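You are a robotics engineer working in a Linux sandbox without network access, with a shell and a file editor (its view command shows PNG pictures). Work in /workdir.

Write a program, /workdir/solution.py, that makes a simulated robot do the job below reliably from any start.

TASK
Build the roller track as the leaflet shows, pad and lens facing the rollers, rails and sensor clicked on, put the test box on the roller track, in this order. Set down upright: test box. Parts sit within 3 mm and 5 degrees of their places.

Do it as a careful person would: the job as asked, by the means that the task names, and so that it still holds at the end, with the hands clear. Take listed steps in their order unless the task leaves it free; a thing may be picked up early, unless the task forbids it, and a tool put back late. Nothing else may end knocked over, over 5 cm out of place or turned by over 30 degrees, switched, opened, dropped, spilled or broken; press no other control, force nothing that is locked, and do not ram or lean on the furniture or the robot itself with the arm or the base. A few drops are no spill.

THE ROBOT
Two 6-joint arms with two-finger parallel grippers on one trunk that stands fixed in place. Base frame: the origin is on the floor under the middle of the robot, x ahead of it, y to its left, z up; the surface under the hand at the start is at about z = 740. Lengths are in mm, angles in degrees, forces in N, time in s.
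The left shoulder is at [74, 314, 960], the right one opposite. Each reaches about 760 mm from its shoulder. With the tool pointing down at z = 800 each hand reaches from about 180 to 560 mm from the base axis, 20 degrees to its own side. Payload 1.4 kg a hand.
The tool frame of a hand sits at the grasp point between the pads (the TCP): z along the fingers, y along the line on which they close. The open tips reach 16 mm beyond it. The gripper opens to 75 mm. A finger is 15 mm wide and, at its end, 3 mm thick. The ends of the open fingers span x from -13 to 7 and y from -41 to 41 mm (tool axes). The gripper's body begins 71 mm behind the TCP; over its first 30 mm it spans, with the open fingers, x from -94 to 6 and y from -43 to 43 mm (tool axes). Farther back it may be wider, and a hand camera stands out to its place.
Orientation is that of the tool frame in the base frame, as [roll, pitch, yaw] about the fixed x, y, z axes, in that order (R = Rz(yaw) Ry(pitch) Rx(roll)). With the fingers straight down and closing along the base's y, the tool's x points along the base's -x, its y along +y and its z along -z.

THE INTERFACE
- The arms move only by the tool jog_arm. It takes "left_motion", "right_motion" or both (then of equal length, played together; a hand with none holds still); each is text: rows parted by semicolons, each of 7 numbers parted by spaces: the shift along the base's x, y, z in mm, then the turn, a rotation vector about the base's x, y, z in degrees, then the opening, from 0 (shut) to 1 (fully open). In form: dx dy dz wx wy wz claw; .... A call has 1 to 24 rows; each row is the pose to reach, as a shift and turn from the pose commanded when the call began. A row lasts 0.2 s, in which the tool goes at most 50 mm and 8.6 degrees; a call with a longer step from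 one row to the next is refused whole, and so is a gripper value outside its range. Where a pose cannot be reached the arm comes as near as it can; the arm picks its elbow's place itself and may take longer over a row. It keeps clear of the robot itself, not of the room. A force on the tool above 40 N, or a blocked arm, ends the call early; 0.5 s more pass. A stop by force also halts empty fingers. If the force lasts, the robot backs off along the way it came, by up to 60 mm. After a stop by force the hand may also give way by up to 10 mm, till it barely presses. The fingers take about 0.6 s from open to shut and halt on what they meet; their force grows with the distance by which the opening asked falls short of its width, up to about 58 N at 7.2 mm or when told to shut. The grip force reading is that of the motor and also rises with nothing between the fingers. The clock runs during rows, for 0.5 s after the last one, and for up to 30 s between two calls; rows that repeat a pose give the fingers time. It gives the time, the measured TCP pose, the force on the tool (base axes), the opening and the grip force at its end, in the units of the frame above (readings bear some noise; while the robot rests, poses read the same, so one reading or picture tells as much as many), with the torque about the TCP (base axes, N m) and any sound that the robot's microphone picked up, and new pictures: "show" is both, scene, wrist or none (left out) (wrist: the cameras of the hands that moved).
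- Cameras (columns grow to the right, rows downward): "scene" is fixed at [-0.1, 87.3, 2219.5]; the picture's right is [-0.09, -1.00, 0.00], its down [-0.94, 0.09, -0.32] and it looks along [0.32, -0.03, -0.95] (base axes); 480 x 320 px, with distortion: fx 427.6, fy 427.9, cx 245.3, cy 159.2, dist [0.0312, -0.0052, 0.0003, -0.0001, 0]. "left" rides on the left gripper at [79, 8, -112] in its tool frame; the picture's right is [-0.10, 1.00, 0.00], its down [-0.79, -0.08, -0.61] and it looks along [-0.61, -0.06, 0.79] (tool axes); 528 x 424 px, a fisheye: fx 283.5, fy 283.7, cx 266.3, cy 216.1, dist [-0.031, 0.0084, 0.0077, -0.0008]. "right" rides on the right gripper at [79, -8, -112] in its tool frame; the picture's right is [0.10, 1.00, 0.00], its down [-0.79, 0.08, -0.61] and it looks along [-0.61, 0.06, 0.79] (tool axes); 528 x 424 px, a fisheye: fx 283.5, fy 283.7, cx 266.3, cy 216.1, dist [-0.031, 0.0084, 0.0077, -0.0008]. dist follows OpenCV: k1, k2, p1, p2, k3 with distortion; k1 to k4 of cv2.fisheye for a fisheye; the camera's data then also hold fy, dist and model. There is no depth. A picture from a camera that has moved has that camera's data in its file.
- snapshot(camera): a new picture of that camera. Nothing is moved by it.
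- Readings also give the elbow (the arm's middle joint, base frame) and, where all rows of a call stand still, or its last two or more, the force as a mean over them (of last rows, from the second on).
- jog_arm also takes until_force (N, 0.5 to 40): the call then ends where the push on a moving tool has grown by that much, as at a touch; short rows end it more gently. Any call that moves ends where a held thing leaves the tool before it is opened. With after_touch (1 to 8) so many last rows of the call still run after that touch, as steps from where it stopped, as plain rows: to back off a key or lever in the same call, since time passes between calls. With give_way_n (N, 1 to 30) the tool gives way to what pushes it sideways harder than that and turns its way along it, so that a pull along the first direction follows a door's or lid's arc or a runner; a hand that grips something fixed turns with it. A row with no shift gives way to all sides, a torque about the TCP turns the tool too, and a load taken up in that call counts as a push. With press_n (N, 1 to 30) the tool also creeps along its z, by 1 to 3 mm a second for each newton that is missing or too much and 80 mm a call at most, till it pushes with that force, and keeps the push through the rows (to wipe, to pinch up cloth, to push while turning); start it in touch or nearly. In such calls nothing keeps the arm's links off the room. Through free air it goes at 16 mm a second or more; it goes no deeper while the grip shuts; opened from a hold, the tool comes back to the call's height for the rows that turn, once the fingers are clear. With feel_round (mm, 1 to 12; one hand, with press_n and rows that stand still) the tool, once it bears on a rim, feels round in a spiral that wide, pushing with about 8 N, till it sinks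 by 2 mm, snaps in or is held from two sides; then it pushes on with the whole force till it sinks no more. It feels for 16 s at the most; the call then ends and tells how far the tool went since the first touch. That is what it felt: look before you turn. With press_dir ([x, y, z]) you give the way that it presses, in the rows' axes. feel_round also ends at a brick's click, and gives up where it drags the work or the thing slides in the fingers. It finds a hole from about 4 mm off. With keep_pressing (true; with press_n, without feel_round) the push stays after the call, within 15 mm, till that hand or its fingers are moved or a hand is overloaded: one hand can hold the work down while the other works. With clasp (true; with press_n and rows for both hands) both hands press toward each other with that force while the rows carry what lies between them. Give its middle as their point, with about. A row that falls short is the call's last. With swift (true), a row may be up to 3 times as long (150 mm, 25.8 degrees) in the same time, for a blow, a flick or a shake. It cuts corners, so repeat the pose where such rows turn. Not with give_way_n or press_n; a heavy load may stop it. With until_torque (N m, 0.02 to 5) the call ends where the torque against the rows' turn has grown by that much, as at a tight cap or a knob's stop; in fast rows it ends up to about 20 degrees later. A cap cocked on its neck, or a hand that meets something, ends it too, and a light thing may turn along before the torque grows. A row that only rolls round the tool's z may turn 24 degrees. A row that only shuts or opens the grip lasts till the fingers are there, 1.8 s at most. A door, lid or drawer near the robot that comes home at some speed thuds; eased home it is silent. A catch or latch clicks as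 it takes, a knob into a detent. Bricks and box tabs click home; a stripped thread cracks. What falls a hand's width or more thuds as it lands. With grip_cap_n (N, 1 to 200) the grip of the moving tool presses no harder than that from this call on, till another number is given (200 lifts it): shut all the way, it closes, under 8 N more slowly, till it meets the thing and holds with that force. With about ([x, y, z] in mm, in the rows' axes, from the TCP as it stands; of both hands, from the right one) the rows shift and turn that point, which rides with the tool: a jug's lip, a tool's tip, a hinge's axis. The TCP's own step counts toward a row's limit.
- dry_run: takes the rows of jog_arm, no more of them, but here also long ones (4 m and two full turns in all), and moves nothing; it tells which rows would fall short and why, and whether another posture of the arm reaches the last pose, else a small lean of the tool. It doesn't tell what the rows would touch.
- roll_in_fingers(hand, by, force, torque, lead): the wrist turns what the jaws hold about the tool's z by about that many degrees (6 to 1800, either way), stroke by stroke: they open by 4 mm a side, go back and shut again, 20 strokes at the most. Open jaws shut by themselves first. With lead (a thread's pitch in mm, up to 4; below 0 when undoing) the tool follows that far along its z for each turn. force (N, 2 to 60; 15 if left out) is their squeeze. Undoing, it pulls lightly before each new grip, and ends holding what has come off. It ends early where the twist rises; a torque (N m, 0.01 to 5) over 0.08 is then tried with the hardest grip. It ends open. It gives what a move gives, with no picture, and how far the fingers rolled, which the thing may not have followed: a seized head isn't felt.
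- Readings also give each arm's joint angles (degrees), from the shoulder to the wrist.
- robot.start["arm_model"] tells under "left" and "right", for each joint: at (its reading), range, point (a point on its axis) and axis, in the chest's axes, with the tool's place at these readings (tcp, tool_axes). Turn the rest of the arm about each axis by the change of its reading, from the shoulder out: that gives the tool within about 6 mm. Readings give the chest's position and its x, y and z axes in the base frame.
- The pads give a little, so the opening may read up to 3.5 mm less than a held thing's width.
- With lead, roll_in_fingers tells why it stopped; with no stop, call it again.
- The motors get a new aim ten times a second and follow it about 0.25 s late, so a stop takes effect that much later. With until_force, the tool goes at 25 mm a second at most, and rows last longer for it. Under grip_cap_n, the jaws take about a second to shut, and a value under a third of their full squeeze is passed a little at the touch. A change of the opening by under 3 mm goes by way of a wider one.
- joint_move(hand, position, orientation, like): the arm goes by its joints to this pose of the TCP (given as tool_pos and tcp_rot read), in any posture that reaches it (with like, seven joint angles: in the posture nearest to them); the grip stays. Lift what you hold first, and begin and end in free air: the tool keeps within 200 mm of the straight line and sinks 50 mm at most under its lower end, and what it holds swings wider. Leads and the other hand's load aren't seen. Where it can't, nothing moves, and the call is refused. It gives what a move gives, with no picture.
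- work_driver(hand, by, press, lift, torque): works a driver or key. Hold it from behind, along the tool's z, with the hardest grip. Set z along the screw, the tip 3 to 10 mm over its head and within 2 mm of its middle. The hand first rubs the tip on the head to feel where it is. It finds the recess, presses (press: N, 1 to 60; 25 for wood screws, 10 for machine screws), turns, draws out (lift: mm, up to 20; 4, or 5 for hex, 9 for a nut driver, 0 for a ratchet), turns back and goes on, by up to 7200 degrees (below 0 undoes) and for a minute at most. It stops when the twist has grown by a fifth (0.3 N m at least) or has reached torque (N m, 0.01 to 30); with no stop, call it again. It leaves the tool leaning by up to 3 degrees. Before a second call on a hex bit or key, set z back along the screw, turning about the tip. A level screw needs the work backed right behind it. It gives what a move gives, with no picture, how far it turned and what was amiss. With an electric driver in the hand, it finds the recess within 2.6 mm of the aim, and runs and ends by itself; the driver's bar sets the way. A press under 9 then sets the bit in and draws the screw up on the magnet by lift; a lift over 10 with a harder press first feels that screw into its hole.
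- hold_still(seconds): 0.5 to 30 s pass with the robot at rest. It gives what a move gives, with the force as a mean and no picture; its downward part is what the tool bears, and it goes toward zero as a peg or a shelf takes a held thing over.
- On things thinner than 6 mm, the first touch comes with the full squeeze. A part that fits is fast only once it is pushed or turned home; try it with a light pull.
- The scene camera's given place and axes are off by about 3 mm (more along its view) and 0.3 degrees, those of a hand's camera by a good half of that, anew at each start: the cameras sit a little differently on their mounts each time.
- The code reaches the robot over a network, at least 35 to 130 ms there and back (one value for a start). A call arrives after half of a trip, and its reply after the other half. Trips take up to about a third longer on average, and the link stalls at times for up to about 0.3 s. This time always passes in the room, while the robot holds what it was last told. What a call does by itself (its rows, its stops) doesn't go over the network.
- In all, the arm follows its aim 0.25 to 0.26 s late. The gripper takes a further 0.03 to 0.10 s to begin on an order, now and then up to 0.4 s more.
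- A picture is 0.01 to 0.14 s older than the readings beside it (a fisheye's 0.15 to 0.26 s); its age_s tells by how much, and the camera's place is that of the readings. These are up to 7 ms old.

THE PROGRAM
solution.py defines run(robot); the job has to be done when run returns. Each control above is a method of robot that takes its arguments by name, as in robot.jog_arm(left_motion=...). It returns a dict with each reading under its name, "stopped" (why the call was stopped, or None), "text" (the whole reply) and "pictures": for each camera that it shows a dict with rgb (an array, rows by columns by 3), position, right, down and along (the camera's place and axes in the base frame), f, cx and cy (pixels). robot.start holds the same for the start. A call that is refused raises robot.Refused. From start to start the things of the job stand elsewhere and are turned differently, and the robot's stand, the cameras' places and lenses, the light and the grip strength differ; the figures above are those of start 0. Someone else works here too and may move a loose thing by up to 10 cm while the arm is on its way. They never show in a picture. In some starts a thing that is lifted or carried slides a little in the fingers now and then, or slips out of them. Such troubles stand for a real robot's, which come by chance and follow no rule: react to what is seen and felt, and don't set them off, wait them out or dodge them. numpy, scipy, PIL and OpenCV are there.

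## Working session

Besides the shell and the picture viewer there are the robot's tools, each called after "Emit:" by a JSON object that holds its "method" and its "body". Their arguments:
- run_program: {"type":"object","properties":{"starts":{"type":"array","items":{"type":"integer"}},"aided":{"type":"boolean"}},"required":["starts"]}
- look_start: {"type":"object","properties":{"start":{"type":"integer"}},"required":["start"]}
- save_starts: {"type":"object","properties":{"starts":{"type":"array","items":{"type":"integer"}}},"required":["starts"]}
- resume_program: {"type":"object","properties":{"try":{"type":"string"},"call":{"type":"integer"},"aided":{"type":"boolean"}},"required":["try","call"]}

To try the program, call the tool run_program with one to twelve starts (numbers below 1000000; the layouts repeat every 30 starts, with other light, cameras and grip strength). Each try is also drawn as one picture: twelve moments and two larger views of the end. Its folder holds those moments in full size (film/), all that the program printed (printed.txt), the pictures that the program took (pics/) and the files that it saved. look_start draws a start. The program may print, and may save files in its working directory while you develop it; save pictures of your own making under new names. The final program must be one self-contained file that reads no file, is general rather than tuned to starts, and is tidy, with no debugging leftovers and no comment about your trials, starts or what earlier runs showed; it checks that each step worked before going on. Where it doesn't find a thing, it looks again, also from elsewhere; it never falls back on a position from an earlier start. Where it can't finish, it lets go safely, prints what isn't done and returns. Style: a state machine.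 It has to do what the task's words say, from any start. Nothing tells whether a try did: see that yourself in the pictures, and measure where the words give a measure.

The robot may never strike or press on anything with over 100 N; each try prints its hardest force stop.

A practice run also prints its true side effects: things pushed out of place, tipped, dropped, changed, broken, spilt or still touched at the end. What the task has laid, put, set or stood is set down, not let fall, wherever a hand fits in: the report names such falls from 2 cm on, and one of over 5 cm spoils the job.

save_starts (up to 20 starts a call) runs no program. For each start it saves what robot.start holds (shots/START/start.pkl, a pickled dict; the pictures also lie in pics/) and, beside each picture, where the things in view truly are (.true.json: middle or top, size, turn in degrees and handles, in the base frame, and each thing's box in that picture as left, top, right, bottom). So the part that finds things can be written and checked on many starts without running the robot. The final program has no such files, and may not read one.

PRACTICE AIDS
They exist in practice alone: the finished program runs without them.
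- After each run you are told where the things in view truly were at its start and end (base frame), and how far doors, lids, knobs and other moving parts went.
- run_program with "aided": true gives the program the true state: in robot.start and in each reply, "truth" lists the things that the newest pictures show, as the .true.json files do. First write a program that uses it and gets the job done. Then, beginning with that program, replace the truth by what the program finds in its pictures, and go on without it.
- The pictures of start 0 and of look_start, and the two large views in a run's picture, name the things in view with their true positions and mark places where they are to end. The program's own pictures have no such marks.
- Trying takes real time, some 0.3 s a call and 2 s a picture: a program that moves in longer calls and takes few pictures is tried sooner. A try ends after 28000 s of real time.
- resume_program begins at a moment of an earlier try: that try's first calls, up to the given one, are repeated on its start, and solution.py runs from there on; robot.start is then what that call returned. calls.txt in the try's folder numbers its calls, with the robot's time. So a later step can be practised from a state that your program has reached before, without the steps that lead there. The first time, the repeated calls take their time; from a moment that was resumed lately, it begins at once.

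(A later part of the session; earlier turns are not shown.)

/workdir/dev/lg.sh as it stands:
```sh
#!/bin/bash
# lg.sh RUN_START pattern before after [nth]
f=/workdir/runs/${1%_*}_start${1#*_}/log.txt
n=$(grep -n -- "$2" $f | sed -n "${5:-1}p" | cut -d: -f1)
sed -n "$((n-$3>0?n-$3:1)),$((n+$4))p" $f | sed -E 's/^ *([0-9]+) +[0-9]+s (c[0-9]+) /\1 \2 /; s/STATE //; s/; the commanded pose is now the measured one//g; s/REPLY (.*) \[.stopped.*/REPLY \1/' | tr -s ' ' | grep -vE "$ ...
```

Emit:
{"method": "run_program", "body": {"starts": [120,121,122,123,124,125,126,127,128,129,130,131]}}

```text
start 120: the program ran to its end; ended at 565 s after 382 calls; force stops 0; side effects: none; picture: runs/025_start120/film.png
truly, at the start (base frame, mm): track roller middle [408.0, 396.0, 766.0], turned 180.0 degrees; track roller middle [450.0, 396.0, 766.0], turned 180.0 degrees; track roller middle [534.0, 396.0, 766.0], turned 180.0 degrees; track roller middle [576.0, 396.0, 766.0], turned 180.0 degrees; track roller middle [618.0, 396.0, 766.0], turned 180.0 degrees; brake roller middle [492.0, 396.0, 766.0], turned 180.0 degrees; track roller middle [660.0, 396.0, 766.0], turned 180.0 degrees; end stop middle [537.0, -377.0, 771.0], turned -88.0 degrees; guide rail middle [301.0, -61.0, 753.0], turned -100.0 degrees; guide rail middle [378.0, -21.0, 753.0], turned -85.0 degrees; photo sensor middle [531.0, -167.0, 765.0], turned -114.0 degrees; test box middle [373.0, -326.0, 775.0], turned -161.0 degrees; roller track top [505.0, 59.0, 796.0], turned -90.0 degrees; roller cradle middle [533.0, 396.0, 754.0], turned -90.0 degrees
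truly, at the end (base frame, mm): track roller middle [504.0, -67.0, 784.0], turned -90.0 degrees; track roller middle [504.0, 17.0, 784.0], turned -90.0 degrees; track roller middle [504.0, 59.0, 784.0], turned -90.0 degrees; track roller middle [506.0, 101.0, 784.0], turned 90.0 degrees; track roller middle [504.0, 143.0, 784.0], turned 90.0 degrees; brake roller middle [503.0, -25.0, 784.0], turned 90.0 degrees; track roller middle [505.0, 185.0, 784.0], turned -90.0 degrees; end stop middle [505.0, -100.0, 799.0], turned -90.0 degrees; guide rail middle [572.0, 59.0, 811.0], turned -90.0 degrees; guide rail middle [438.0, 59.0, 811.0], turned -90.0 degrees; photo sensor middle [605.0, -4.0, 823.0], turned -86.0 degrees; test box middle [504.0, 60.0, 831.0], turned -90.0 degrees; roller track top [505.0, 59.0, 796.0], turned -90.0 degrees
The track is built and the test box is on it.

start 121: the program ran to its end; ended at 542 s after 375 calls; force stops 0; side effects: none; picture: runs/025_start121/film.png
truly, at the start (base frame, mm): track roller middle [355.0, 254.0, 766.0], turned -153.0 degrees; track roller middle [392.0, 273.0, 766.0], turned -153.0 degrees; track roller middle [467.0, 311.0, 766.0], turned -153.0 degrees; track roller middle [504.0, 331.0, 766.0], turned -153.0 degrees; track roller middle [541.0, 350.0, 766.0], turned -153.0 degrees; brake roller middle [429.0, 292.0, 766.0], turned -153.0 degrees; track roller middle [579.0, 369.0, 766.0], turned -153.0 degrees; end stop middle [597.0, -441.0, 771.0], turned -117.0 degrees; guide rail middle [292.0, -11.0, 753.0], turned 103.0 degrees; guide rail middle [213.0, -123.0, 753.0], turned -90.0 degrees; photo sensor middle [317.0, -238.0, 765.0], turned -38.0 degrees;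 test box middle [345.0, -405.0, 775.0], turned 113.0 degrees; roller track top [455.0, -41.0, 796.0], turned -90.0 degrees; roller cradle middle [466.0, 311.0, 754.0], turned -63.0 degrees; leaflet middle [744.0, -113.0, 873.0], turned -102.0 degrees
truly, at the end (base frame, mm): track roller middle [453.0, -167.0, 784.0], turned -90.0 degrees; track roller middle [454.0, -83.0, 784.0], turned -90.0 degrees; track roller middle [454.0, -41.0, 784.0], turned -90.0 degrees; track roller middle [454.0, 1.0, 784.0], turned -90.0 degrees; track roller middle [455.0, 43.0, 784.0], turned -90.0 degrees; brake roller middle [453.0, -125.0, 784.0], turned -90.0 degrees; track roller middle [454.0, 85.0, 784.0], turned -90.0 degrees; end stop middle [456.0, -200.0, 799.0], turned -90.0 degrees; guide rail middle [522.0, -41.0, 811.0], turned 90.0 degrees; guide rail middle [388.0, -41.0, 811.0], turned -90.0 degrees; photo sensor middle [555.0, -104.0, 823.0], turned -90.0 degrees; test box middle [455.0, -41.0, 831.0], turned -90.0 degrees; roller track top [455.0, -41.0, 796.0], turned -90.0 degrees
The track is built and the test box is on it.

start 122: the program ran to its end; ended at 703 s after 468 calls; force stops 0; side effects: none; picture: runs/025_start122/film.png
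truly, at the start (base frame, mm): track roller middle [375.0, 442.0, 766.0], turned 173.0 degrees; track roller middle [417.0, 437.0, 766.0], turned 173.0 degrees; track roller middle [500.0, 427.0, 766.0], turned 173.0 degrees; track roller middle [542.0, 422.0, 766.0], turned 173.0 degrees; track roller middle [584.0, 417.0, 766.0], turned 173.0 degrees; brake roller middle [458.0, 432.0, 766.0], turned 173.0 degrees; track roller middle [625.0, 412.0, 766.0], turned 173.0 degrees; end stop middle [754.0, -204.0, 771.0], turned -119.0 degrees; guide rail middle [347.0, 89.0, 753.0], turned -95.0 degrees; guide rail middle [437.0, 109.0, 753.0], turned -89.0 degrees; photo sensor middle [548.0, -211.0, 765.0], turned 97.0 degrees; test box middle [416.0, -203.0, 775.0], turned -104.0 degrees; roller track top [555.0, 109.0, 796.0], turned -90.0 degrees; roller cradle middle [499.0, 427.0, 754.0], turned -97.0 degrees
truly, at the end (base frame, mm): track roller middle [553.0, -17.0, 784.0], turned -90.0 degrees; track roller middle [554.0, 67.0, 784.0], turned 90.0 degrees; track roller middle [554.0, 109.0, 784.0], turned -90.0 degrees; track roller middle [555.0, 151.0, 784.0], turned -90.0 degrees; track roller middle [553.0, 193.0, 784.0], turned 90.0 degrees; brake roller middle [554.0, 25.0, 784.0], turned 90.0 degrees; track roller middle [555.0, 234.0, 784.0], turned 90.0 degrees; end stop middle [551.0, -50.0, 799.0], turned -90.0 degrees; guide rail middle [488.0, 109.0, 811.0], turned -90.0 degrees; guide rail middle [622.0, 109.0, 811.0], turned -90.0 degrees; photo sensor middle [655.0, 46.0, 823.0], turned -90.0 degrees; test box middle [555.0, 110.0, 831.0], turned -87.0 degrees
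grasp: the grip is 0.0 mm wide, not 14
The track is built and the test box is on it.

start 123: the program ran to its end; ended at 792 s after 478 calls; force stops 0; side effects: none; picture: runs/025_start123/film.png
truly, at the start (base frame, mm): track roller middle [276.0, 257.0, 766.0], turned -173.0 degrees; track roller middle [318.0, 261.0, 766.0], turned -173.0 degrees; track roller middle [401.0, 271.0, 766.0], turned -173.0 degrees; track roller middle [443.0, 276.0, 766.0], turned -173.0 degrees; track roller middle [484.0, 281.0, 766.0], turned -173.0 degrees; brake roller middle [359.0, 266.0, 766.0], turned -173.0 degrees; track roller middle [526.0, 285.0, 766.0], turned -173.0 degrees; end stop middle [559.0, -302.0, 771.0], turned -64.0 degrees; guide rail middle [248.0, -70.0, 753.0], turned 73.0 degrees; guide rail middle [316.0, 148.0, 753.0], turned 178.0 degrees; photo sensor middle [278.0, -421.0, 765.0], turned 57.0 degrees; test box middle [265.0, -296.0, 775.0], turned 163.0 degrees; roller track top [405.0, -41.0, 796.0], turned -90.0 degrees; roller cradle middle [400.0, 271.0, 754.0], turned -83.0 degrees
truly, at the end (base frame, mm): track roller middle [405.0, 85.0, 784.0], turned -90.0 degrees; track roller middle [404.0, -41.0, 784.0], turned -90.0 degrees; track roller middle [405.0, 1.0, 784.0], turned -90.0 degrees; track roller middle [403.0, -167.0, 784.0], turned -90.0 degrees; track roller middle [406.0, -83.0, 784.0], turned -90.0 degrees; brake roller middle [403.0, -125.0, 784.0], turned -90.0 degrees; track roller middle [405.0, 43.0, 784.0], turned -90.0 degrees; end stop middle [405.0, -201.0, 799.0], turned -90.0 degrees; guide rail middle [472.0, -41.0, 811.0], turned 90.0 degrees; guide rail middle [338.0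, -41.0, 811.0], turned 90.0 degrees; photo sensor middle [505.0, -104.0, 823.0], turned -90.0 degrees; test box middle [404.0, -41.0, 831.0], turned -90.0 degrees; roller track top [405.0, -41.0, 796.0], turned -90.0 degrees
grasp: the grip is 0.0 mm wide, not 14
The track is built and the test box is on it.

start 124: the program ran to its end; ended at 647 s after 428 calls; force stops 0; side effects: none; picture: runs/025_start124/film.png
truly, at the start (base frame, mm): track roller middle [247.0, 192.0, 766.0], turned -174.0 degrees; track roller middle [288.0, 197.0, 766.0], turned -174.0 degrees; track roller middle [372.0, 206.0, 766.0], turned -174.0 degrees; track roller middle [413.0, 211.0, 766.0], turned -174.0 degrees; track roller middle [455.0, 215.0, 766.0], turned -174.0 degrees; brake roller middle [330.0, 201.0, 766.0], turned -174.0 degrees; track roller middle [497.0, 220.0, 766.0], turned -174.0 degrees; end stop middle [531.0, -401.0, 771.0], turned 28.0 degrees; guide rail middle [210.0, -167.0, 753.0], turned -92.0 degrees; guide rail middle [255.0, -74.0, 753.0], turned 92.0 degrees; photo sensor middle [401.0, -129.0, 765.0], turned 174.0 degrees; test box middle [381.0, -446.0, 775.0], turned 14.0 degrees; roller track top [405.0, -91.0, 796.0], turned -90.0 degrees; roller cradle middle [371.0, 206.0, 754.0], turned -84.0 degrees
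truly, at the end (base frame, mm): track roller middle [404.0, 35.0, 784.0], turned -90.0 degrees; track roller middle [403.0, -7.0, 784.0], turned -90.0 degrees; track roller middle [403.0, -217.0, 784.0], turned -90.0 degrees; track roller middle [404.0, -49.0, 784.0], turned -90.0 degrees; track roller middle [404.0, -133.0, 784.0], turned -90.0 degrees; brake roller middle [403.0, -175.0, 784.0], turned 90.0 degrees; track roller middle [404.0, -91.0, 784.0], turned -90.0 degrees; end stop middle [404.0, -250.0, 799.0], turned -90.0 degrees; guide rail middle [338.0, -91.0, 811.0], turned -90.0 degrees; guide rail middle [472.0, -91.0, 811.0], turned 90.0 degrees; photo sensor middle [505.0, -154.0, 823.0], turned -90.0 degrees; test box middle [404.0, -92.0, 831.0], turned 90.0 degrees; roller track top [405.0, -91.0, 796.0], turned -90.0 degrees
The track is built and the test box is on it.

start 125: the program ran to its end; ended at 613 s after 408 calls; force stops 0; side effects: none; picture: runs/025_start125/film.png
truly, at the start (base frame, mm): track roller middle [283.0, 211.0, 766.0], turned -171.0 degrees; track roller middle [325.0, 217.0, 766.0], turned -171.0 degrees; track roller middle [408.0, 230.0, 766.0], turned -171.0 degrees; track roller middle [449.0, 236.0, 766.0], turned -171.0 degrees; track roller middle [491.0, 242.0, 766.0], turned -171.0 degrees; brake roller middle [366.0, 223.0, 766.0], turned -171.0 degrees; track roller middle [532.0, 249.0, 766.0], turned -171.0 degrees; end stop middle [383.0, -435.0, 771.0], turned 79.0 degrees; guide rail middle [256.0, -146.0, 753.0], turned 96.0 degrees; guide rail middle [329.0, -137.0, 753.0], turned -92.0 degrees; photo sensor middle [632.0, -380.0, 765.0], turned -57.0 degrees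; test box middle [454.0, -335.0, 775.0], turned 36.0 degrees; roller track top [455.0, -91.0, 796.0], turned -90.0 degrees; roller cradle middle [407.0, 230.0, 754.0], turned -81.0 degrees
truly, at the end (base frame, mm): track roller middle [454.0, 35.0, 784.0], turned -90.0 degrees; track roller middle [455.0, -217.0, 784.0], turned 90.0 degrees; track roller middle [454.0, -133.0, 784.0], turned -90.0 degrees; track roller middle [454.0, -91.0, 784.0], turned -90.0 degrees; track roller middle [454.0, -49.0, 784.0], turned -90.0 degrees; brake roller middle [453.0, -175.0, 784.0], turned 90.0 degrees; track roller middle [454.0, -7.0, 784.0], turned -90.0 degrees; end stop middle [455.0, -250.0, 799.0], turned -90.0 degrees; guide rail middle [388.0, -91.0, 811.0], turned 90.0 degrees; guide rail middle [522.0, -91.0, 811.0], turned -90.0 degrees; photo sensor middle [555.0, -154.0, 823.0], turned -89.0 degrees; test box middle [455.0, -91.0, 831.0], turned 90.0 degrees; roller track top [455.0, -91.0, 796.0], turned -90.0 degrees
The track is built and the test box is on it.

start 126: the program ran to its end; ended at 670 s after 448 calls; force stops 0; side effects: none; picture: runs/025_start126/film.png
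truly, at the start (base frame, mm): track roller middle [335.0, 168.0, 766.0], turned -162.0 degrees; track roller middle [375.0, 181.0, 766.0], turned -162.0 degrees; track roller middle [455.0, 206.0, 766.0], turned -162.0 degrees; track roller middle [495.0, 219.0, 766.0], turned -162.0 degrees; track roller middle [535.0, 232.0, 766.0], turned -162.0 degrees; brake roller middle [415.0, 193.0, 766.0], turned -162.0 degrees; track roller middle [575.0, 245.0, 766.0], turned -162.0 degrees; end stop middle [467.0, -105.0, 771.0], turned 3.0 degrees; guide rail middle [265.0, -432.0, 753.0], turned 88.0 degrees; guide rail middle [293.0, -97.0, 753.0], turned -98.0 degrees; photo sensor middle [594.0, -494.0, 765.0], turned -120.0 degrees; test box middle [493.0, -343.0, 775.0], turned 100.0 degrees; roller track top [455.0, -91.0, 796.0], turned -90.0 degrees; roller cradle middle [455.0, 206.0, 754.0], turned -72.0 degrees; leaflet middle [703.0, -196.0, 873.0], turned -85.0 degrees
truly, at the end (base frame, mm): track roller middle [454.0, -217.0, 784.0], turned 90.0 degrees; track roller middle [454.0, -133.0, 784.0], turned -90.0 degrees; track roller middle [454.0, -91.0, 784.0], turned -90.0 degrees; track roller middle [454.0, -49.0, 784.0], turned -90.0 degrees; track roller middle [454.0, -7.0, 784.0], turned -90.0 degrees; brake roller middle [453.0, -175.0, 784.0], turned 90.0 degrees; track roller middle [454.0, 35.0, 784.0], turned -90.0 degrees; end stop middle [457.0, -251.0, 799.0], turned -90.0 degrees; guide rail middle [388.0, -91.0, 811.0], turned -90.0 degrees; guide rail middle [522.0, -91.0, 811.0], turned -90.0 degrees; photo sensor middle [555.0, -154.0, 823.0], turned -89.0 degrees; test box middle [456.0, -90.0, 831.0], turned -90.0 degrees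; roller track top [455.0, -91.0, 796.0], turned -90.0 degrees
The track is built and the test box is on it.

start 127: the program ran to its end; ended at 687 s after 445 calls; force stops 0; side effects: none; picture: runs/025_start127/film.png
truly, at the start (base frame, mm): track roller middle [418.0, 478.0, 766.0], turned 172.0 degrees; track roller middle [460.0, 472.0, 766.0], turned 172.0 degrees; track roller middle [543.0, 460.0, 766.0], turned 172.0 degrees; track roller middle [584.0, 454.0, 766.0], turned 172.0 degrees; track roller middle [626.0, 448.0, 766.0], turned 172.0 degrees; brake roller middle [501.0, 466.0, 766.0], turned 172.0 degrees; track roller middle [667.0, 442.0, 766.0], turned 172.0 degrees; end stop middle [545.0, -183.0, 771.0], turned 44.0 degrees; guide rail middle [323.0, 106.0, 753.0], turned 87.0 degrees; guide rail middle [377.0, 58.0, 753.0], turned -90.0 degrees; photo sensor middle [510.0, 96.0, 765.0], turned -138.0 degrees; test box middle [408.0, -222.0, 775.0], turned 51.0 degrees; roller track top [505.0, 109.0, 796.0], turned -90.0 degrees; roller cradle middle [542.0, 460.0, 754.0], turned -98.0 degrees
truly, at the end (base frame, mm): track roller middle [503.0, -17.0, 784.0], turned -90.0 degrees; track roller middle [504.0, 66.0, 784.0], turned 90.0 degrees; track roller middle [503.0, 109.0, 784.0], turned 90.0 degrees; track roller middle [504.0, 151.0, 784.0], turned 90.0 degrees; track roller middle [505.0, 193.0, 784.0], turned 90.0 degrees; brake roller middle [503.0, 25.0, 784.0], turned 90.0 degrees; track roller middle [504.0, 235.0, 784.0], turned -90.0 degrees; end stop middle [504.0, -50.0, 799.0], turned -90.0 degrees; guide rail middle [572.0, 109.0, 811.0], turned -90.0 degrees; guide rail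 middle [438.0, 109.0, 811.0], turned -90.0 degrees; photo sensor middle [605.0, 46.0, 823.0], turned -90.0 degrees; test box middle [505.0, 109.0, 831.0], turned 90.0 degrees
The track is built and the test box is on it.

start 128: the program ran to its end; ended at 672 s after 421 calls; force stops 0; side effects: none; picture: runs/025_start128/film.png
truly, at the start (base frame, mm): track roller middle [293.0, 257.0, 766.0], turned 172.0 degrees; track roller middle [334.0, 251.0, 766.0], turned 172.0 degrees; track roller middle [418.0, 240.0, 766.0], turned 172.0 degrees; track roller middle [459.0, 235.0, 766.0], turned 172.0 degrees; track roller middle [501.0, 229.0, 766.0], turned 172.0 degrees; brake roller middle [376.0, 246.0, 766.0], turned 172.0 degrees; track roller middle [543.0, 224.0, 766.0], turned 172.0 degrees; end stop middle [301.0, -364.0, 771.0], turned -12.0 degrees; guide rail middle [242.0, -46.0, 753.0], turned 87.0 degrees; guide rail middle [293.0, -18.0, 753.0], turned -87.0 degrees; photo sensor middle [565.0, -260.0, 765.0], turned -38.0 degrees; test box middle [413.0, -504.0, 775.0], turned -46.0 degrees; roller track top [455.0, -41.0, 796.0], turned -90.0 degrees; roller cradle middle [417.0, 241.0, 754.0], turned -98.0 degrees
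truly, at the end (base frame, mm): track roller middle [455.0, 85.0, 784.0], turned -90.0 degrees; track roller middle [453.0, -167.0, 784.0], turned -90.0 degrees; track roller middle [454.0, -83.0, 784.0], turned -90.0 degrees; track roller middle [454.0, -41.0, 784.0], turned -90.0 degrees; track roller middle [454.0, 1.0, 784.0], turned -90.0 degrees; brake roller middle [453.0, -125.0, 784.0], turned -90.0 degrees; track roller middle [454.0, 43.0, 784.0], turned 90.0 degrees; end stop middle [455.0, -201.0, 799.0], turned -90.0 degrees; guide rail middle [388.0, -41.0, 811.0], turned -90.0 degrees; guide rail middle [522.0, -41.0, 811.0], turned -90.0 degrees; photo sensor middle [555.0, -104.0, 823.0], turned -89.0 degrees; test box middle [456.0, -41.0, 831.0], turned 90.0 degrees; roller track top [455.0, -41.0, 796.0], turned -90.0 degrees
bring: the right arm stopped: stopped in row 6 (right hand): the held thing left the tool; the commanded pose 
The track is built and the test box is on it.

start 129: the program ran to its end; ended at 633 s after 385 calls; force stops 0; side effects: none; picture: runs/025_start129/film.png
truly, at the start (base frame, mm): track roller middle [209.0, 349.0, 766.0], turned 171.0 degrees; track roller middle [250.0, 342.0, 766.0], turned 171.0 degrees; track roller middle [333.0, 330.0, 766.0], turned 171.0 degrees; track roller middle [375.0, 324.0, 766.0], turned 171.0 degrees; track roller middle [416.0, 317.0, 766.0], turned 171.0 degrees; brake roller middle [292.0, 336.0, 766.0], turned 171.0 degrees; track roller middle [458.0, 311.0, 766.0], turned 171.0 degrees; end stop middle [262.0, -279.0, 771.0], turned 174.0 degrees; guide rail middle [274.0, -24.0, 753.0], turned -84.0 degrees; guide rail middle [196.0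, -10.0, 753.0], turned -89.0 degrees; photo sensor middle [467.0, -275.0, 765.0], turned 154.0 degrees; test box middle [441.0, -428.0, 775.0], turned -4.0 degrees; roller track top [405.0, 9.0, 796.0], turned -90.0 degrees; roller cradle middle [332.0, 330.0, 754.0], turned -99.0 degrees; leaflet middle [670.0, -28.0, 873.0], turned -102.0 degrees
truly, at the end (base frame, mm): track roller middle [404.0, 135.0, 784.0], turned -90.0 degrees; track roller middle [404.0, 93.0, 784.0], turned 90.0 degrees; track roller middle [404.0, 51.0, 784.0], turned 90.0 degrees; track roller middle [404.0, -117.0, 784.0], turned -90.0 degrees; track roller middle [405.0, -33.0, 784.0], turned 90.0 degrees; brake roller middle [403.0, -75.0, 784.0], turned -90.0 degrees; track roller middle [404.0, 9.0, 784.0], turned 90.0 degrees; end stop middle [405.0, -150.0, 799.0], turned -90.0 degrees; guide rail middle [472.0, 9.0, 811.0], turned -90.0 degrees; guide rail middle [338.0, 9.0, 811.0], turned -90.0 degrees; photo sensor middle [505.0, -54.0, 823.0], turned -90.0 degrees; test box middle [405.0, 8.0, 831.0], turned 90.0 degrees; roller track top [405.0, 9.0, 796.0], turned -90.0 degrees; roller cradle middle [333.0, 330.0, 754.0], turned -99.0 degrees
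grasp: the grip is 0.0 mm wide, not 14
The track is built and the test box is on it.

start 130: the program ran to its end; ended at 753 s after 469 calls; force stops 0; side effects: none; picture: runs/025_start130/film.png
truly, at the start (base frame, mm): track roller middle [395.0, 388.0, 766.0], turned -158.0 degrees; track roller middle [434.0, 403.0, 766.0], turned -158.0 degrees; track roller middle [512.0, 435.0, 766.0], turned -158.0 degrees; track roller middle [551.0, 450.0, 766.0], turned -158.0 degrees; track roller middle [590.0, 466.0, 766.0], turned -158.0 degrees; brake roller middle [473.0, 419.0, 766.0], turned -158.0 degrees; track roller middle [629.0, 481.0, 766.0], turned -158.0 degrees; end stop middle [463.0, -184.0, 771.0], turned 16.0 degrees; guide rail middle [305.0, -14.0, 753.0], turned -92.0 degrees; guide rail middle [369.0, 80.0, 753.0], turned -92.0 degrees; photo sensor middle [650.0, 37.0, 765.0], turned 175.0 degrees; test box middle [473.0, -366.0, 775.0], turned 163.0 degrees; roller track top [505.0, 109.0, 796.0], turned -90.0 degrees; roller cradle middle [511.0, 434.0, 754.0], turned -68.0 degrees
truly, at the end (base frame, mm): track roller middle [504.0, -17.0, 784.0], turned -90.0 degrees; track roller middle [504.0, 67.0, 784.0], turned -90.0 degrees; track roller middle [505.0, 108.0, 784.0], turned -90.0 degrees; track roller middle [504.0, 151.0, 784.0], turned -90.0 degrees; track roller middle [503.0, 193.0, 784.0], turned -90.0 degrees; brake roller middle [503.0, 25.0, 784.0], turned -90.0 degrees; track roller middle [506.0, 235.0, 784.0], turned 90.0 degrees; end stop middle [507.0, -50.0, 799.0], turned -90.0 degrees; guide rail middle [438.0, 109.0, 811.0], turned -90.0 degrees; guide rail middle [572.0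, 109.0, 811.0], turned -90.0 degrees; photo sensor middle [605.0, 46.0, 823.0], turned -90.0 degrees; test box middle [504.0, 109.0, 831.0], turned 90.0 degrees
The track is built and the test box is on it.

start 131: the program ran to its end; ended at 593 s after 390 calls; force stops 0; side effects: none; picture: runs/025_start131/film.png
truly, at the start (base frame, mm): track roller middle [392.0, 365.0, 766.0], turned 157.0 degrees; track roller middle [430.0, 348.0, 766.0], turned 157.0 degrees; track roller middle [507.0, 315.0, 766.0], turned 157.0 degrees; track roller middle [546.0, 298.0, 766.0], turned 157.0 degrees; track roller middle [584.0, 281.0, 766.0], turned 157.0 degrees; brake roller middle [469.0, 331.0, 766.0], turned 157.0 degrees; track roller middle [623.0, 265.0, 766.0], turned 157.0 degrees; end stop middle [528.0, 13.0, 771.0], turned 7.0 degrees; guide rail middle [306.0, -7.0, 753.0], turned -91.0 degrees; guide rail middle [370.0, -65.0, 753.0], turned 78.0 degrees; photo sensor middle [532.0, -282.0, 765.0], turned -139.0 degrees; test box middle [580.0, -441.0, 775.0], turned -1.0 degrees; roller track top [505.0, 9.0, 796.0], turned -90.0 degrees; roller cradle middle [507.0, 315.0, 754.0], turned -113.0 degrees
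truly, at the end (base frame, mm): track roller middle [503.0, -117.0, 784.0], turned -90.0 degrees; track roller middle [505.0, -33.0, 784.0], turned -90.0 degrees; track roller middle [503.0, 9.0, 784.0], turned 90.0 degrees; track roller middle [503.0, 51.0, 784.0], turned -90.0 degrees; track roller middle [504.0, 93.0, 784.0], turned 90.0 degrees; brake roller middle [503.0, -75.0, 784.0], turned 90.0 degrees; track roller middle [505.0, 135.0, 784.0], turned 90.0 degrees; end stop middle [504.0, -150.0, 799.0], turned -90.0 degrees; guide rail middle [572.0, 9.0, 811.0], turned -90.0 degrees; guide rail middle [438.0, 9.0, 811.0], turned 90.0 degrees; photo sensor middle [605.0, -54.0, 823.0], turned -90.0 degrees; test box middle [505.0, 8.0, 831.0], turned 90.0 degrees; roller track top [505.0, 9.0, 796.0], turned -90.0 degrees
The track is built and the test box is on it.
```

```bash
cd /workdir/dev; grep -n "approach end stop" ../runs/025_start122/log.txt | cut -c1-60;  X='colour|lie ' W=200 ./lg.sh 025_122 'STATE approach end stop . seat\|STATE approach end stop [a-z]* seat' 0 75 1 | grep -v "fit n2[0-9][0-9][0-9]"
```

```text
437:  473  999s c315 p74 STATE approach end stop right seat 
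465:  502 1038s c329 p77 STATE approach end stop right seat 
474:  511 1049s c333 p78 STATE approach end stop right seat 
473 c315 p74 approach end stop right seat [ 747.8 -204.7 771. ] [553.1 -45.6 799. ] tool [ 0.8 -0.3 -0.5] [ 0.9 0. -0.5] grasp [ -2. -25. 21.] [ 0. 0.9 -0.5]
488 c319 p75 fit n548 0.85 of 192 [ 5.4 -5.1 -5. -1.5 0.2 -0.9]
488 c319 p75 fit n548 0.62 of 215 [ 8.4 -2.9 -1.8 0.3 0.1 1.3]
488 c319 p75 fit n548 0.85 of 193 [ 0.1 -0. -5. -1.5 0.2 0. ]
488 c319 p75 fit n548 0.62 of 215 [-6.4 4.5 -1.8 0.3 0.4 1.6]
488 c319 p75 facing [1.15 0.12]
488 c319 p75 grasp
493 c324 p76 fit n548 0.81 of 124 [-7.1 1.4 1.7 -0.1 -0.1 -0.6]
493 c324 p76 fit n548 0.87 of 49 [-6.3 2.6 2.8 0.2 0.5 0.5]
493 c324 p76 fit n548 0.82 of 60 [10.2 2.7 3.3 0. 0.1 6.1]
493 c324 p76 fit n548 0.77 of 126 [ 4.8 -3.9 2.3 -0.1 0.5 -1.6]
493 c324 p76 fit n548 0.82 of 60 [3.6 7. 3.3 0. 0.1 6. ]
493 c324 p76 facing [1.07 0.82]
495 c325 p76 choose
495 c325 p76 inspect
502 c329 p77 fit n548 0.86 of 277 [-5. 9.7 -1. 0. -0.2 2.2]
502 c329 p77 fit n548 0.55 of 382 [ 0. -0.3 -0.7 0.1 -0.2 0.8]
502 c329 p77 fit n548 0.86 of 277 [-0. 0. -1. 0. -0.2 0. ]
502 c329 p77 fit n548 0.55 of 382 [-0. -0. -0.7 0.1 -0.2 0. ]
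502 c329 p77 facing [0.86 0.05]
502 c329 p77 choose
502 c329 p77 approach end stop right seat [ 746.8 -201.5 771. ] [553.1 -45.6 799. ] tool [ 0.8 -0.3 -0.5] [ 0.9 0. -0.5] grasp [ -2. -25. 21.] [ 0. 0.9 -0.5]
511 c333 p78 fit n548 0.84 of 175 [ 2.1 -8.5 0.3 0.4 0.3 -1.1]
511 c333 p78 fit n548 0.77 of 235 [10.7 -4.2 -2.2 0.9 -0.7 0.2]
511 c333 p78 fit n548 0.85 of 194 [ 7.4 -3.1 -2.9 -0.8 -0.1 -0.4]
511 c333 p78 fit n548 0.77 of 235 [ 6.8 -0.8 -2.4 0.8 -0.7 0.5]
511 c333 p78 facing [1.15 0.27]
511 c333 p78 choose
511 c333 p78 approach end stop right seat [ 756.3 -213.1 771. ] [553.1 -45.6 799. ] tool [ 0.8 -0.3 -0.5] [ 0.9 0. -0.5] grasp [ -2. -25. 21.] [ 0. 0.9 -0.5]
516 c336 p79 fit n548 0.84 of 176 [-0.4 -0.5 1. 0. 0. -0.1]
516 c336 p79 fit n548 0.65 of 218 [-4.1 2.3 0.1 0.7 -0.7 -0.7]
516 c336 p79 fit n548 0.84 of 176 [ 0. -0. 1. 0. 0. -0.]
516 c336 p79 fit n548 0.64 of 217 [ 0.2 0.8 0.1 0.7 -0.7 0.2]
516 c336 p79 facing [1.14 0.14]
516 c336 p79 grasp
519 c340 p80 fit n548 0.83 of 125 [-1. 3.9 2.1 0.3 0.3 0.4]
519 c340 p80 hover [ 0.1 -5.4 2.4 0.6 -0.1 0. ]
523 c344 p81 fit n548 0.82 of 127 [-0.7 -1.2 -0.2 -0.1 0.1 -0.3]
523 c344 p81 hover [ 1.1 1. -0.8 -0.2 0. -0.2]
524 c345 p81 down [-1.9 -0.1 0.8 -0.3 -0.5 0.3]
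527 c347 p81 bring
531 c350 p82 fit n548 0.66 of 46 [ 0.9 -0.5 -0.9 -0. 0.2 -0.3]
531 c350 p82 fit n548 0.82 of 41 [ 2.4 -0.7 -2.8 -0. 3.1 -0.2]
531 c350 p82 fit n5440 0.74 of 1200 [ 1. -2.5 -1.1 0.1 0.7 0. ]
531 c350 p82 feet [ 1. -3.7 54.7] [-0.9 -3.7 52.8] turn [-0.8 -1. 0.8]
531 c350 p82 align
535 c353 p83 fit n548 0.63 of 46 [ 0.9 -0.6 -0.7 -0.1 0.1 -0.3]
535 c353 p83 fit n548 0.77 of 41 [ 2.3 -0.7 -2.4 -0. 2.9 -0.1]
535 c353 p83 fit n5440 0.79 of 788 [-0.2 -1.8 1.3 0.2 0.4 0.1]
535 c353 p83 feet [ 1.3 -5.5 28.7] [ 0.4 -5.5 26.3] turn [-1. -0.9 0.4]
538 c356 p84 fit n548 0.59 of 46 [ 0.9 -0.6 -0.6 -0.1 0.1 -0.3]
538 c356 p84 fit n548 0.77 of 41 [ 2.3 -0.6 -2.7 0. 2.7 -0.2]
538 c356 p84 fit n5440 0.77 of 791 [-0.3 -0.4 0.4 0. -0.1 0. ]
538 c356 p84 feet [ 0.8 -3.4 29.8] [ 0.4 -3.4 27.6] turn [-1. -0.5 0.2]
540 c359 p85 fit n548 0.63 of 46 [ 0.9 -0.6 -0.6 -0.1 0.1 -0.2]
540 c359 p85 fit n548 0.76 of 40 [ 2.3 -0.6 -2.7 0. 2.7 -0.2]
540 c359 p85 fit n5440 0.77 of 791 [ 0.1 0.1 -0. -0. 0.1 0. ]
540 c359 p85 feet [ 0.9 -3.3 30. ] [ 0.4 -3.3 27.8] turn [-0.9 -0.5 0.2]
543 c362 p86 fit n548 0.61 of 46 [ 0.8 -0.6 -0.6 -0.1 0.1 -0.2]
```

```bash
cd /workdir/dev; X='colour|lie |fit n' W=200 ./lg.sh 025_120 'STATE approach photo sensor [a-z]* seat' 0 75 1; for s in 120 121 122 123 124 125 126 127 128 129 130 131; do echo $s $(grep seated ../runs/025_start$s/log.txt | tail -3 | sed 's/.*seated//' | tr -s ' '); done
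```

```text
458 c305 p74 approach photo sensor right seat [ 530.6 -165.3 765. ] [603.8 -1.7 823. ] tool [ 0.7 -0.2 -0.7] [ 0.7 0. -0.7] grasp [0. 0. 9.] [ 0. 0.7 -0.7]
466 c308 p75 facing [1.38 0.11 0.23 0.13]
466 c308 p75 grasp
472 c312 p76 hover [-2.7 -0.1 -1. -0.1 -0.6 0.2]
474 c313 p76 down [-1.9 0.6 -0.6 0.1 -0.4 0.3]
477 c315 p76 bring
481 c318 p77 feet [ 3.3 -1.1 44.3] turn [-1.3 -1. 0. ]
481 c318 p77 align
484 c321 p78 feet [ 0.6 1.7 15.6] turn [ 0.5 -0. -0.1]
487 c324 p79 feet [ 0.6 0.2 16.4] turn [ 0.2 -0. -0.1]
487 c324 p79 find_post
491 c327 p80 feet [-0.3 2.9 4.5] turn [1.2 0.3 0.2]
491 c327 p80 click_home
494 c328 p80 REPLY None ['heard: snap']
494 c328 p80 release
498 c331 p80 verify
499 c333 p81 judge
499 c333 p81 seated [ 0.2 -0.5 0.4 -0.5 -1. 2.3]
499 c333 p81 choose
499 c333 p81 approach test box right seat [ 373.5 -324.2 775. ] [503.5 60.8 831. ] tool [ 0.6 0.2 -0.8] [-0. 0.6 -0.8] grasp [20. 0. 19.] [-0.6 0. -0.8]
506 c336 p82 grasp
509 c340 p83 hover [-1.5 -0.6 -0.6 0.1 -0.3 -0.1]
511 c341 p83 down [-0. 0.4 0.1 0.1 -0.2 -0. ]
514 c343 p83 bring
520 c347 p84 feet [ 3.8 -1.5 30.4] turn [-0.6 -1.6 0. ]
520 c347 p84 align
526 c351 p85 feet [ 3.6 -3.8 1.5] turn [-0.8 -1.3 -0. ]
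120 [-0.2 0.4 -0.7 0. -0.6 -0. ] [ 0.2 -0.5 0.4 -0.5 -1. 2.3] [-0.7 -0.6 -0.4 0.1 0.2 0.6]
121 [ 0.5 1.5 -0.9 0.5 -0.3 0. ] [ 0.2 0.2 0.4 0.8 -0.4 -0.7] [-0.4 -0. -0.6 -0.2 -0.1 0.2]
122 [-1. 5.6 0. 0. 0. -0.7] [-0.6 -2.3 1.8 -0.5 -0.3 -0.4] [-0.5 -0.2 -0.1 0.3 -0.3 2.7]
123 [ 0.5 0.5 -0.5 0. -0.1 -0.1] [ 0.5 -0.1 0.6 0.3 0.4 -0.8] [ 0.1 0.7 -0.7 -0.2 0.1 0.1]
124 [ 0.2 -1.2 -0.2 0.2 -0.5 -0. ] [ 0.1 0.2 0.6 0.4 -0.7 -0.8] [ 0.9 -0.7 -0.5 0. -0.2 -0.2]
125 [ 0.1 0.1 0.4 -0.2 -0.1 -0.4] [ 0.5 -0.6 0.7 -0.6 -0.6 -0.5] [ 0.1 -0.1 -0.3 -0.1 -0.4 -0. ]
126 [ 0.8 1.3 -0.1 -0.2 -0.2 0. ] [ 0.7 -0.1 -0.1 -0.2 -0.6 -0.1] [-0.9 1.3 -0.2 0.6 0.1 0.5]
127 [-0.4 -1.1 1. -0.3 -0.4 0.6] [ 2.5 -1.4 0. 0. 0. 0.7] [ 1.1 0.6 0.1 0.2 -1.1 0.2]
128 [ 0.5 -0.2 -0. 0.4 -0.8 -0.4] [ 0.1 0.9 -1.1 -0.1 -0.5 1.3] [-0. -1.5 -0.5 0.1 0. 0.5]
129 [-0. 0. 0.1 -0.4 -0.3 -0.4] [ 0. 0.3 -0.7 -0.1 -0.2 0. ] [-0.6 -0.6 -0.7 0.1 -0.1 -0. ]
130 [-0.6 -1.8 1.2 -0.5 -0.2 0.4] [ 2.4 -2.3 0. 0. 0. 0.4] [ 0.5 1.1 -0.5 0.4 -0.5 -0.2]
131 [ 0.2 -1. -0.6 -0.2 -0.6 -0.5] [ 0.4 -0.1 -0.3 -0.5 -0.5 -0.3] [-1.5 -0.3 -0.3 0.2 -0.2 -0. ]
```

```bash
cd /workdir/dev; X='colour|lie ' W=200 ./lg.sh 025_122 'c362 p86' 0 110 1 | grep -v "fit n2[0-9][0-9][0-9]"
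```

```text
543 c362 p86 fit n548 0.61 of 46 [ 0.8 -0.6 -0.6 -0.1 0.1 -0.2]
543 c362 p86 fit n548 0.83 of 40 [ 2.1 -0.5 -5. 0. 2.1 -0.2]
543 c362 p86 fit n5440 0.78 of 795 [-0.1 0.2 -0.1 0. 0. 0. ]
543 c362 p86 feet [ 0.9 -3.1 30.1] [ 0.5 -3.1 28. ] turn [-0.9 -0.5 0.2]
545 c365 p87 fit n548 0.59 of 46 [ 0.8 -0.5 -0.5 -0.1 0.1 -0.3]
545 c365 p87 fit n548 0.79 of 40 [ 2.2 -0.5 -2.9 0. 2.5 -0.2]
545 c365 p87 fit n5440 0.78 of 781 [-0.1 -0. -0.2 0. 0. -0. ]
545 c365 p87 feet [ 0.3 -2.1 31.5] [-0.2 -2.1 29.6] turn [-0.8 -0.5 0.2]
545 c365 p87 push_home
550 c368 p88 fit n548 0.66 of 47 [ 0.9 -0.4 -0.5 -0. 0. -0.3]
550 c368 p88 fit n548 0.81 of 39 [ 2.1 -0.6 -7.1 0. 1.8 -0.2]
550 c368 p88 fit n5440 0.76 of 346 [ 1.2 0.1 -0.3 0.1 0.1 -0.2]
550 c368 p88 feet [ 0. -0.6 0.7] [ 1.4 -0.6 0.6] turn [-0. 0.2 -0.6]
550 c368 p88 release
554 c371 p88 verify
555 c373 p89 fit n5440 0.79 of 1017 [-1.2 -1.5 -0.5 0.1 -0.2 0.2]
555 c373 p89 fit n548 0.86 of 129 [ 0.4 -0.9 -1. -0.1 -0.7 -0.4]
555 c373 p89 judge
555 c373 p89 seated [ 0.4 -0.9 -1. -0.1 -0.7 -0.4]
555 c373 p89 choose
555 c373 p89 approach photo sensor right via [ 539.3 -207.2 765. ] [402.3 -34.6 765. ] tool [ 0.2 0. -1. ] [-0.1 0.2 -1. ] grasp [0. 0. 9.] [ 0. -0.2 -1. ]
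564 c376 p90 fit n412 0.86 of 184 [ 1.4 -1.6 -0.5 0.4 0. -0.4]
564 c376 p90 fit n412 0.84 of 233 [-0.9 0. 0.1 0. -0.1 4.9]
564 c376 p90 fit n412 0.86 of 183 [ -0.6 0.5 -0.5 0.5 0.1 -14.5]
564 c376 p90 fit n412 0.85 of 182 [ -0.6 0.6 -0.5 0.5 0.2 -36. ]
564 c376 p90 fit n412 0.45 of 247 [ 0.3 0.2 -1.7 -0.3 0.3 13.4]
564 c376 p90 fit n412 0.86 of 184 [-0. -0.1 -0.5 0.4 0. -0.5]
564 c376 p90 fit n412 0.58 of 263 [-11.4 -3.1 12.7 0.1 0.5 -4.6]
564 c376 p90 fit n412 0.53 of 279 [ 0.1 -0. -0.5 0.4 0.1 -0.6]
564 c376 p90 fit n412 0.64 of 340 [-9.9 -2.9 10.9 0.2 0.1 -4.7]
564 c376 p90 facing [1.55 0.08 0.03 0.19]
564 c376 p90 grasp
570 c380 p91 fit n412 0.85 of 183 [ 0.5 0.1 -0.2 0.2 -0. 0.3]
570 c380 p91 hover [-4.7 1.4 -0.7 0.4 -1.2 0.2]
572 c381 p91 down [-4.5 -1. -2.3 0.2 -0.7 -0.1]
573 c382 p91 down [-4.8 -0.1 -3.2 0.2 -0.9 -0.1]
574 c383 p91 down [-0.8 1. 0.3 -0. -0.3 -0.2]
576 c385 p91 bring
582 c388 p92 fit n412 0.82 of 91 [-2.1 -0.2 -0.6 0.2 -0. -0.1]
582 c388 p92 fit n412 0.83 of 92 [-2.9 -0.2 0.4 0.2 0.5 -0.1]
582 c388 p92 feet [-6.3 -2.2 52.2] turn [-0.1 1.6 -0.2]
582 c388 p92 align
582 c388 p92 set_down
585 c390 p92 release
589 c393 p92 verify
591 c396 p93 fit n5988 0.76 of 1606 [-3. 2.9 0.9 -0.2 -1.3 0. ]
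591 c396 p93 fit n412 0.86 of 233 [ 3.7 -4.4 1.3 0.4 0.1 -0.7]
591 c396 p93 fit n412 0.56 of 294 [ 0.5 0.8 1. 0.2 0.2 -6.1]
591 c396 p93 fit n412 0.55 of 281 [ 0.3 0.8 0.7 0. 0.3 -27.4]
591 c396 p93 fit n412 0.41 of 315 [-0.9 2.7 -3.6 -0.2 0.1 22.3]
591 c396 p93 fit n412 0.61 of 314 [ 6.9 -7.2 11.9 -0.3 0.1 14.4]
591 c396 p93 fit n412 0.86 of 233 [ 0. -0. 1.3 0.4 0.2 -0. ]
591 c396 p93 fit n412 0.61 of 263 [ 6.3 -8. 21. 0.1 -0.5 -1.1]
591 c396 p93 fit n412 0.59 of 328 [-0.1 0.1 1.1 0.2 0.1 -0.1]
591 c396 p93 fit n412 0.63 of 340 [ 6.3 -7.9 12. -0.3 0.1 -1.4]
591 c396 p93 facing [1.51 0.11 0.09 0.18]
591 c396 p93 judge
591 c396 p93 seated [-1. 5.6 0. 0. 0. -0.7]
591 c396 p93 choose
591 c396 p93 approach photo sensor left seat [406. -39. 765.] [652.6 52.8 823. ] tool [ 0.4 -0.7 -0.7] [ 0.8 0. -0.7] grasp [ 0. 0. 18.] [ 0. 0.8 -0.7]
613 c401 p94 fit n5988 0.72 of 866 [-3.6 -0.7 1.1 -0.1 -0.2 0.1]
613 c401 p94 fit n412 0.83 of 328 [-0.8 1.2 0.4 -0.6 -0.3 1.9]
613 c401 p94 fit n412 0.65 of 334 [-10.6 21.1 12. 0.9 0.2 -5.1]
613 c401 p94 fit n412 0.49 of 300 [ -0.8 1.4 -0.1 0. 0.4 -15.4]
613 c401 p94 fit n412 0.83 of 283 [-0.9 1.1 0.3 -0.7 -0. 39.1]
613 c401 p94 fit n412 0.84 of 328 [-0.8 1.3 0.4 -0.7 -0.3 17.6]
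613 c401 p94 fit n412 0.84 of 328 [ 0. -0. 0.4 -0.6 -0.3 0.2]
613 c401 p94 fit n412 0.66 of 263 [-9.4 19.4 14. 0.4 0.1 0.1]
613 c401 p94 fit n412 0.79 of 233 [ 0.1 -0.1 0.3 -0.7 -0.4 0.2]
613 c401 p94 fit n412 0.64 of 334 [-9.7 19.8 11.9 0.9 0.2 -0.2]
613 c401 p94 facing [1.53 0.16 0.29 0.14]
613 c401 p94 grasp
620 c405 p95 fit n5988 0.78 of 751 [-0.4 -1.1 -0.8 0.3 0.4 -0.2]
620 c405 p95 fit n412 0.81 of 321 [ 1.1 -0.3 -0.6 -0.3 -0.5 0.9]
620 c405 p95 hover [-3.1 2.6 -1. 0.6 -0.2 0.5]
622 c406 p95 down [-0.3 -1.5 -1.3 0.3 -0.2 0.2]
626 c408 p95 bring
630 c411 p96 fit n412 0.80 of 188 [-0.1 0.2 1. 0.2 -0.2 -0.2]
630 c411 p96 fit n412 0.83 of 188 [-1. 0.2 2.9 0.2 1.7 -0.2]
630 c411 p96 fit n5988 0.70 of 657 [-3.8 3.9 2.5 -1.3 0.2 -0.5]
630 c411 p96 feet [ 6.6 -5.1 42.3] turn [ 0.3 -0.5 -1.6]
630 c411 p96 align
634 c414 p97 fit n412 0.78 of 152 [ 0.6 0.2 0.4 0.1 0.3 -0. ]
634 c414 p97 fit n412 0.82 of 153 [ 0.8 0.3 0.6 -0. 3.2 0. ]
634 c414 p97 fit n5988 0.72 of 723 [ 0. 0.4 -0.8 0.3 0.2 0. ]
634 c414 p97 feet [ 1.4 -2.4 13.6] turn [-0.4 0.5 0.2]
636 c417 p98 fit n412 0.80 of 154 [ 0.6 0.2 0.2 0. 0.2 -0. ]
636 c417 p98 fit n412 0.83 of 153 [ 1. 0.3 0.3 -0.1 3.1 0.1]
636 c417 p98 fit n5988 0.71 of 705 [-0.6 0.1 -0.4 0.2 -0.1 0. ]
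636 c417 p98 feet [ 0.6 -0.9 13.3] turn [-0.1 0.3 0.2]
636 c417 p98 find_post
640 c420 p99 fit n412 0.76 of 131 [ 0.5 0.2 0.5 0. 0.5 -0. ]
640 c420 p99 fit n412 0.80 of 129 [ 0.6 0.3 0.9 0. 3.2 -0. ]
```

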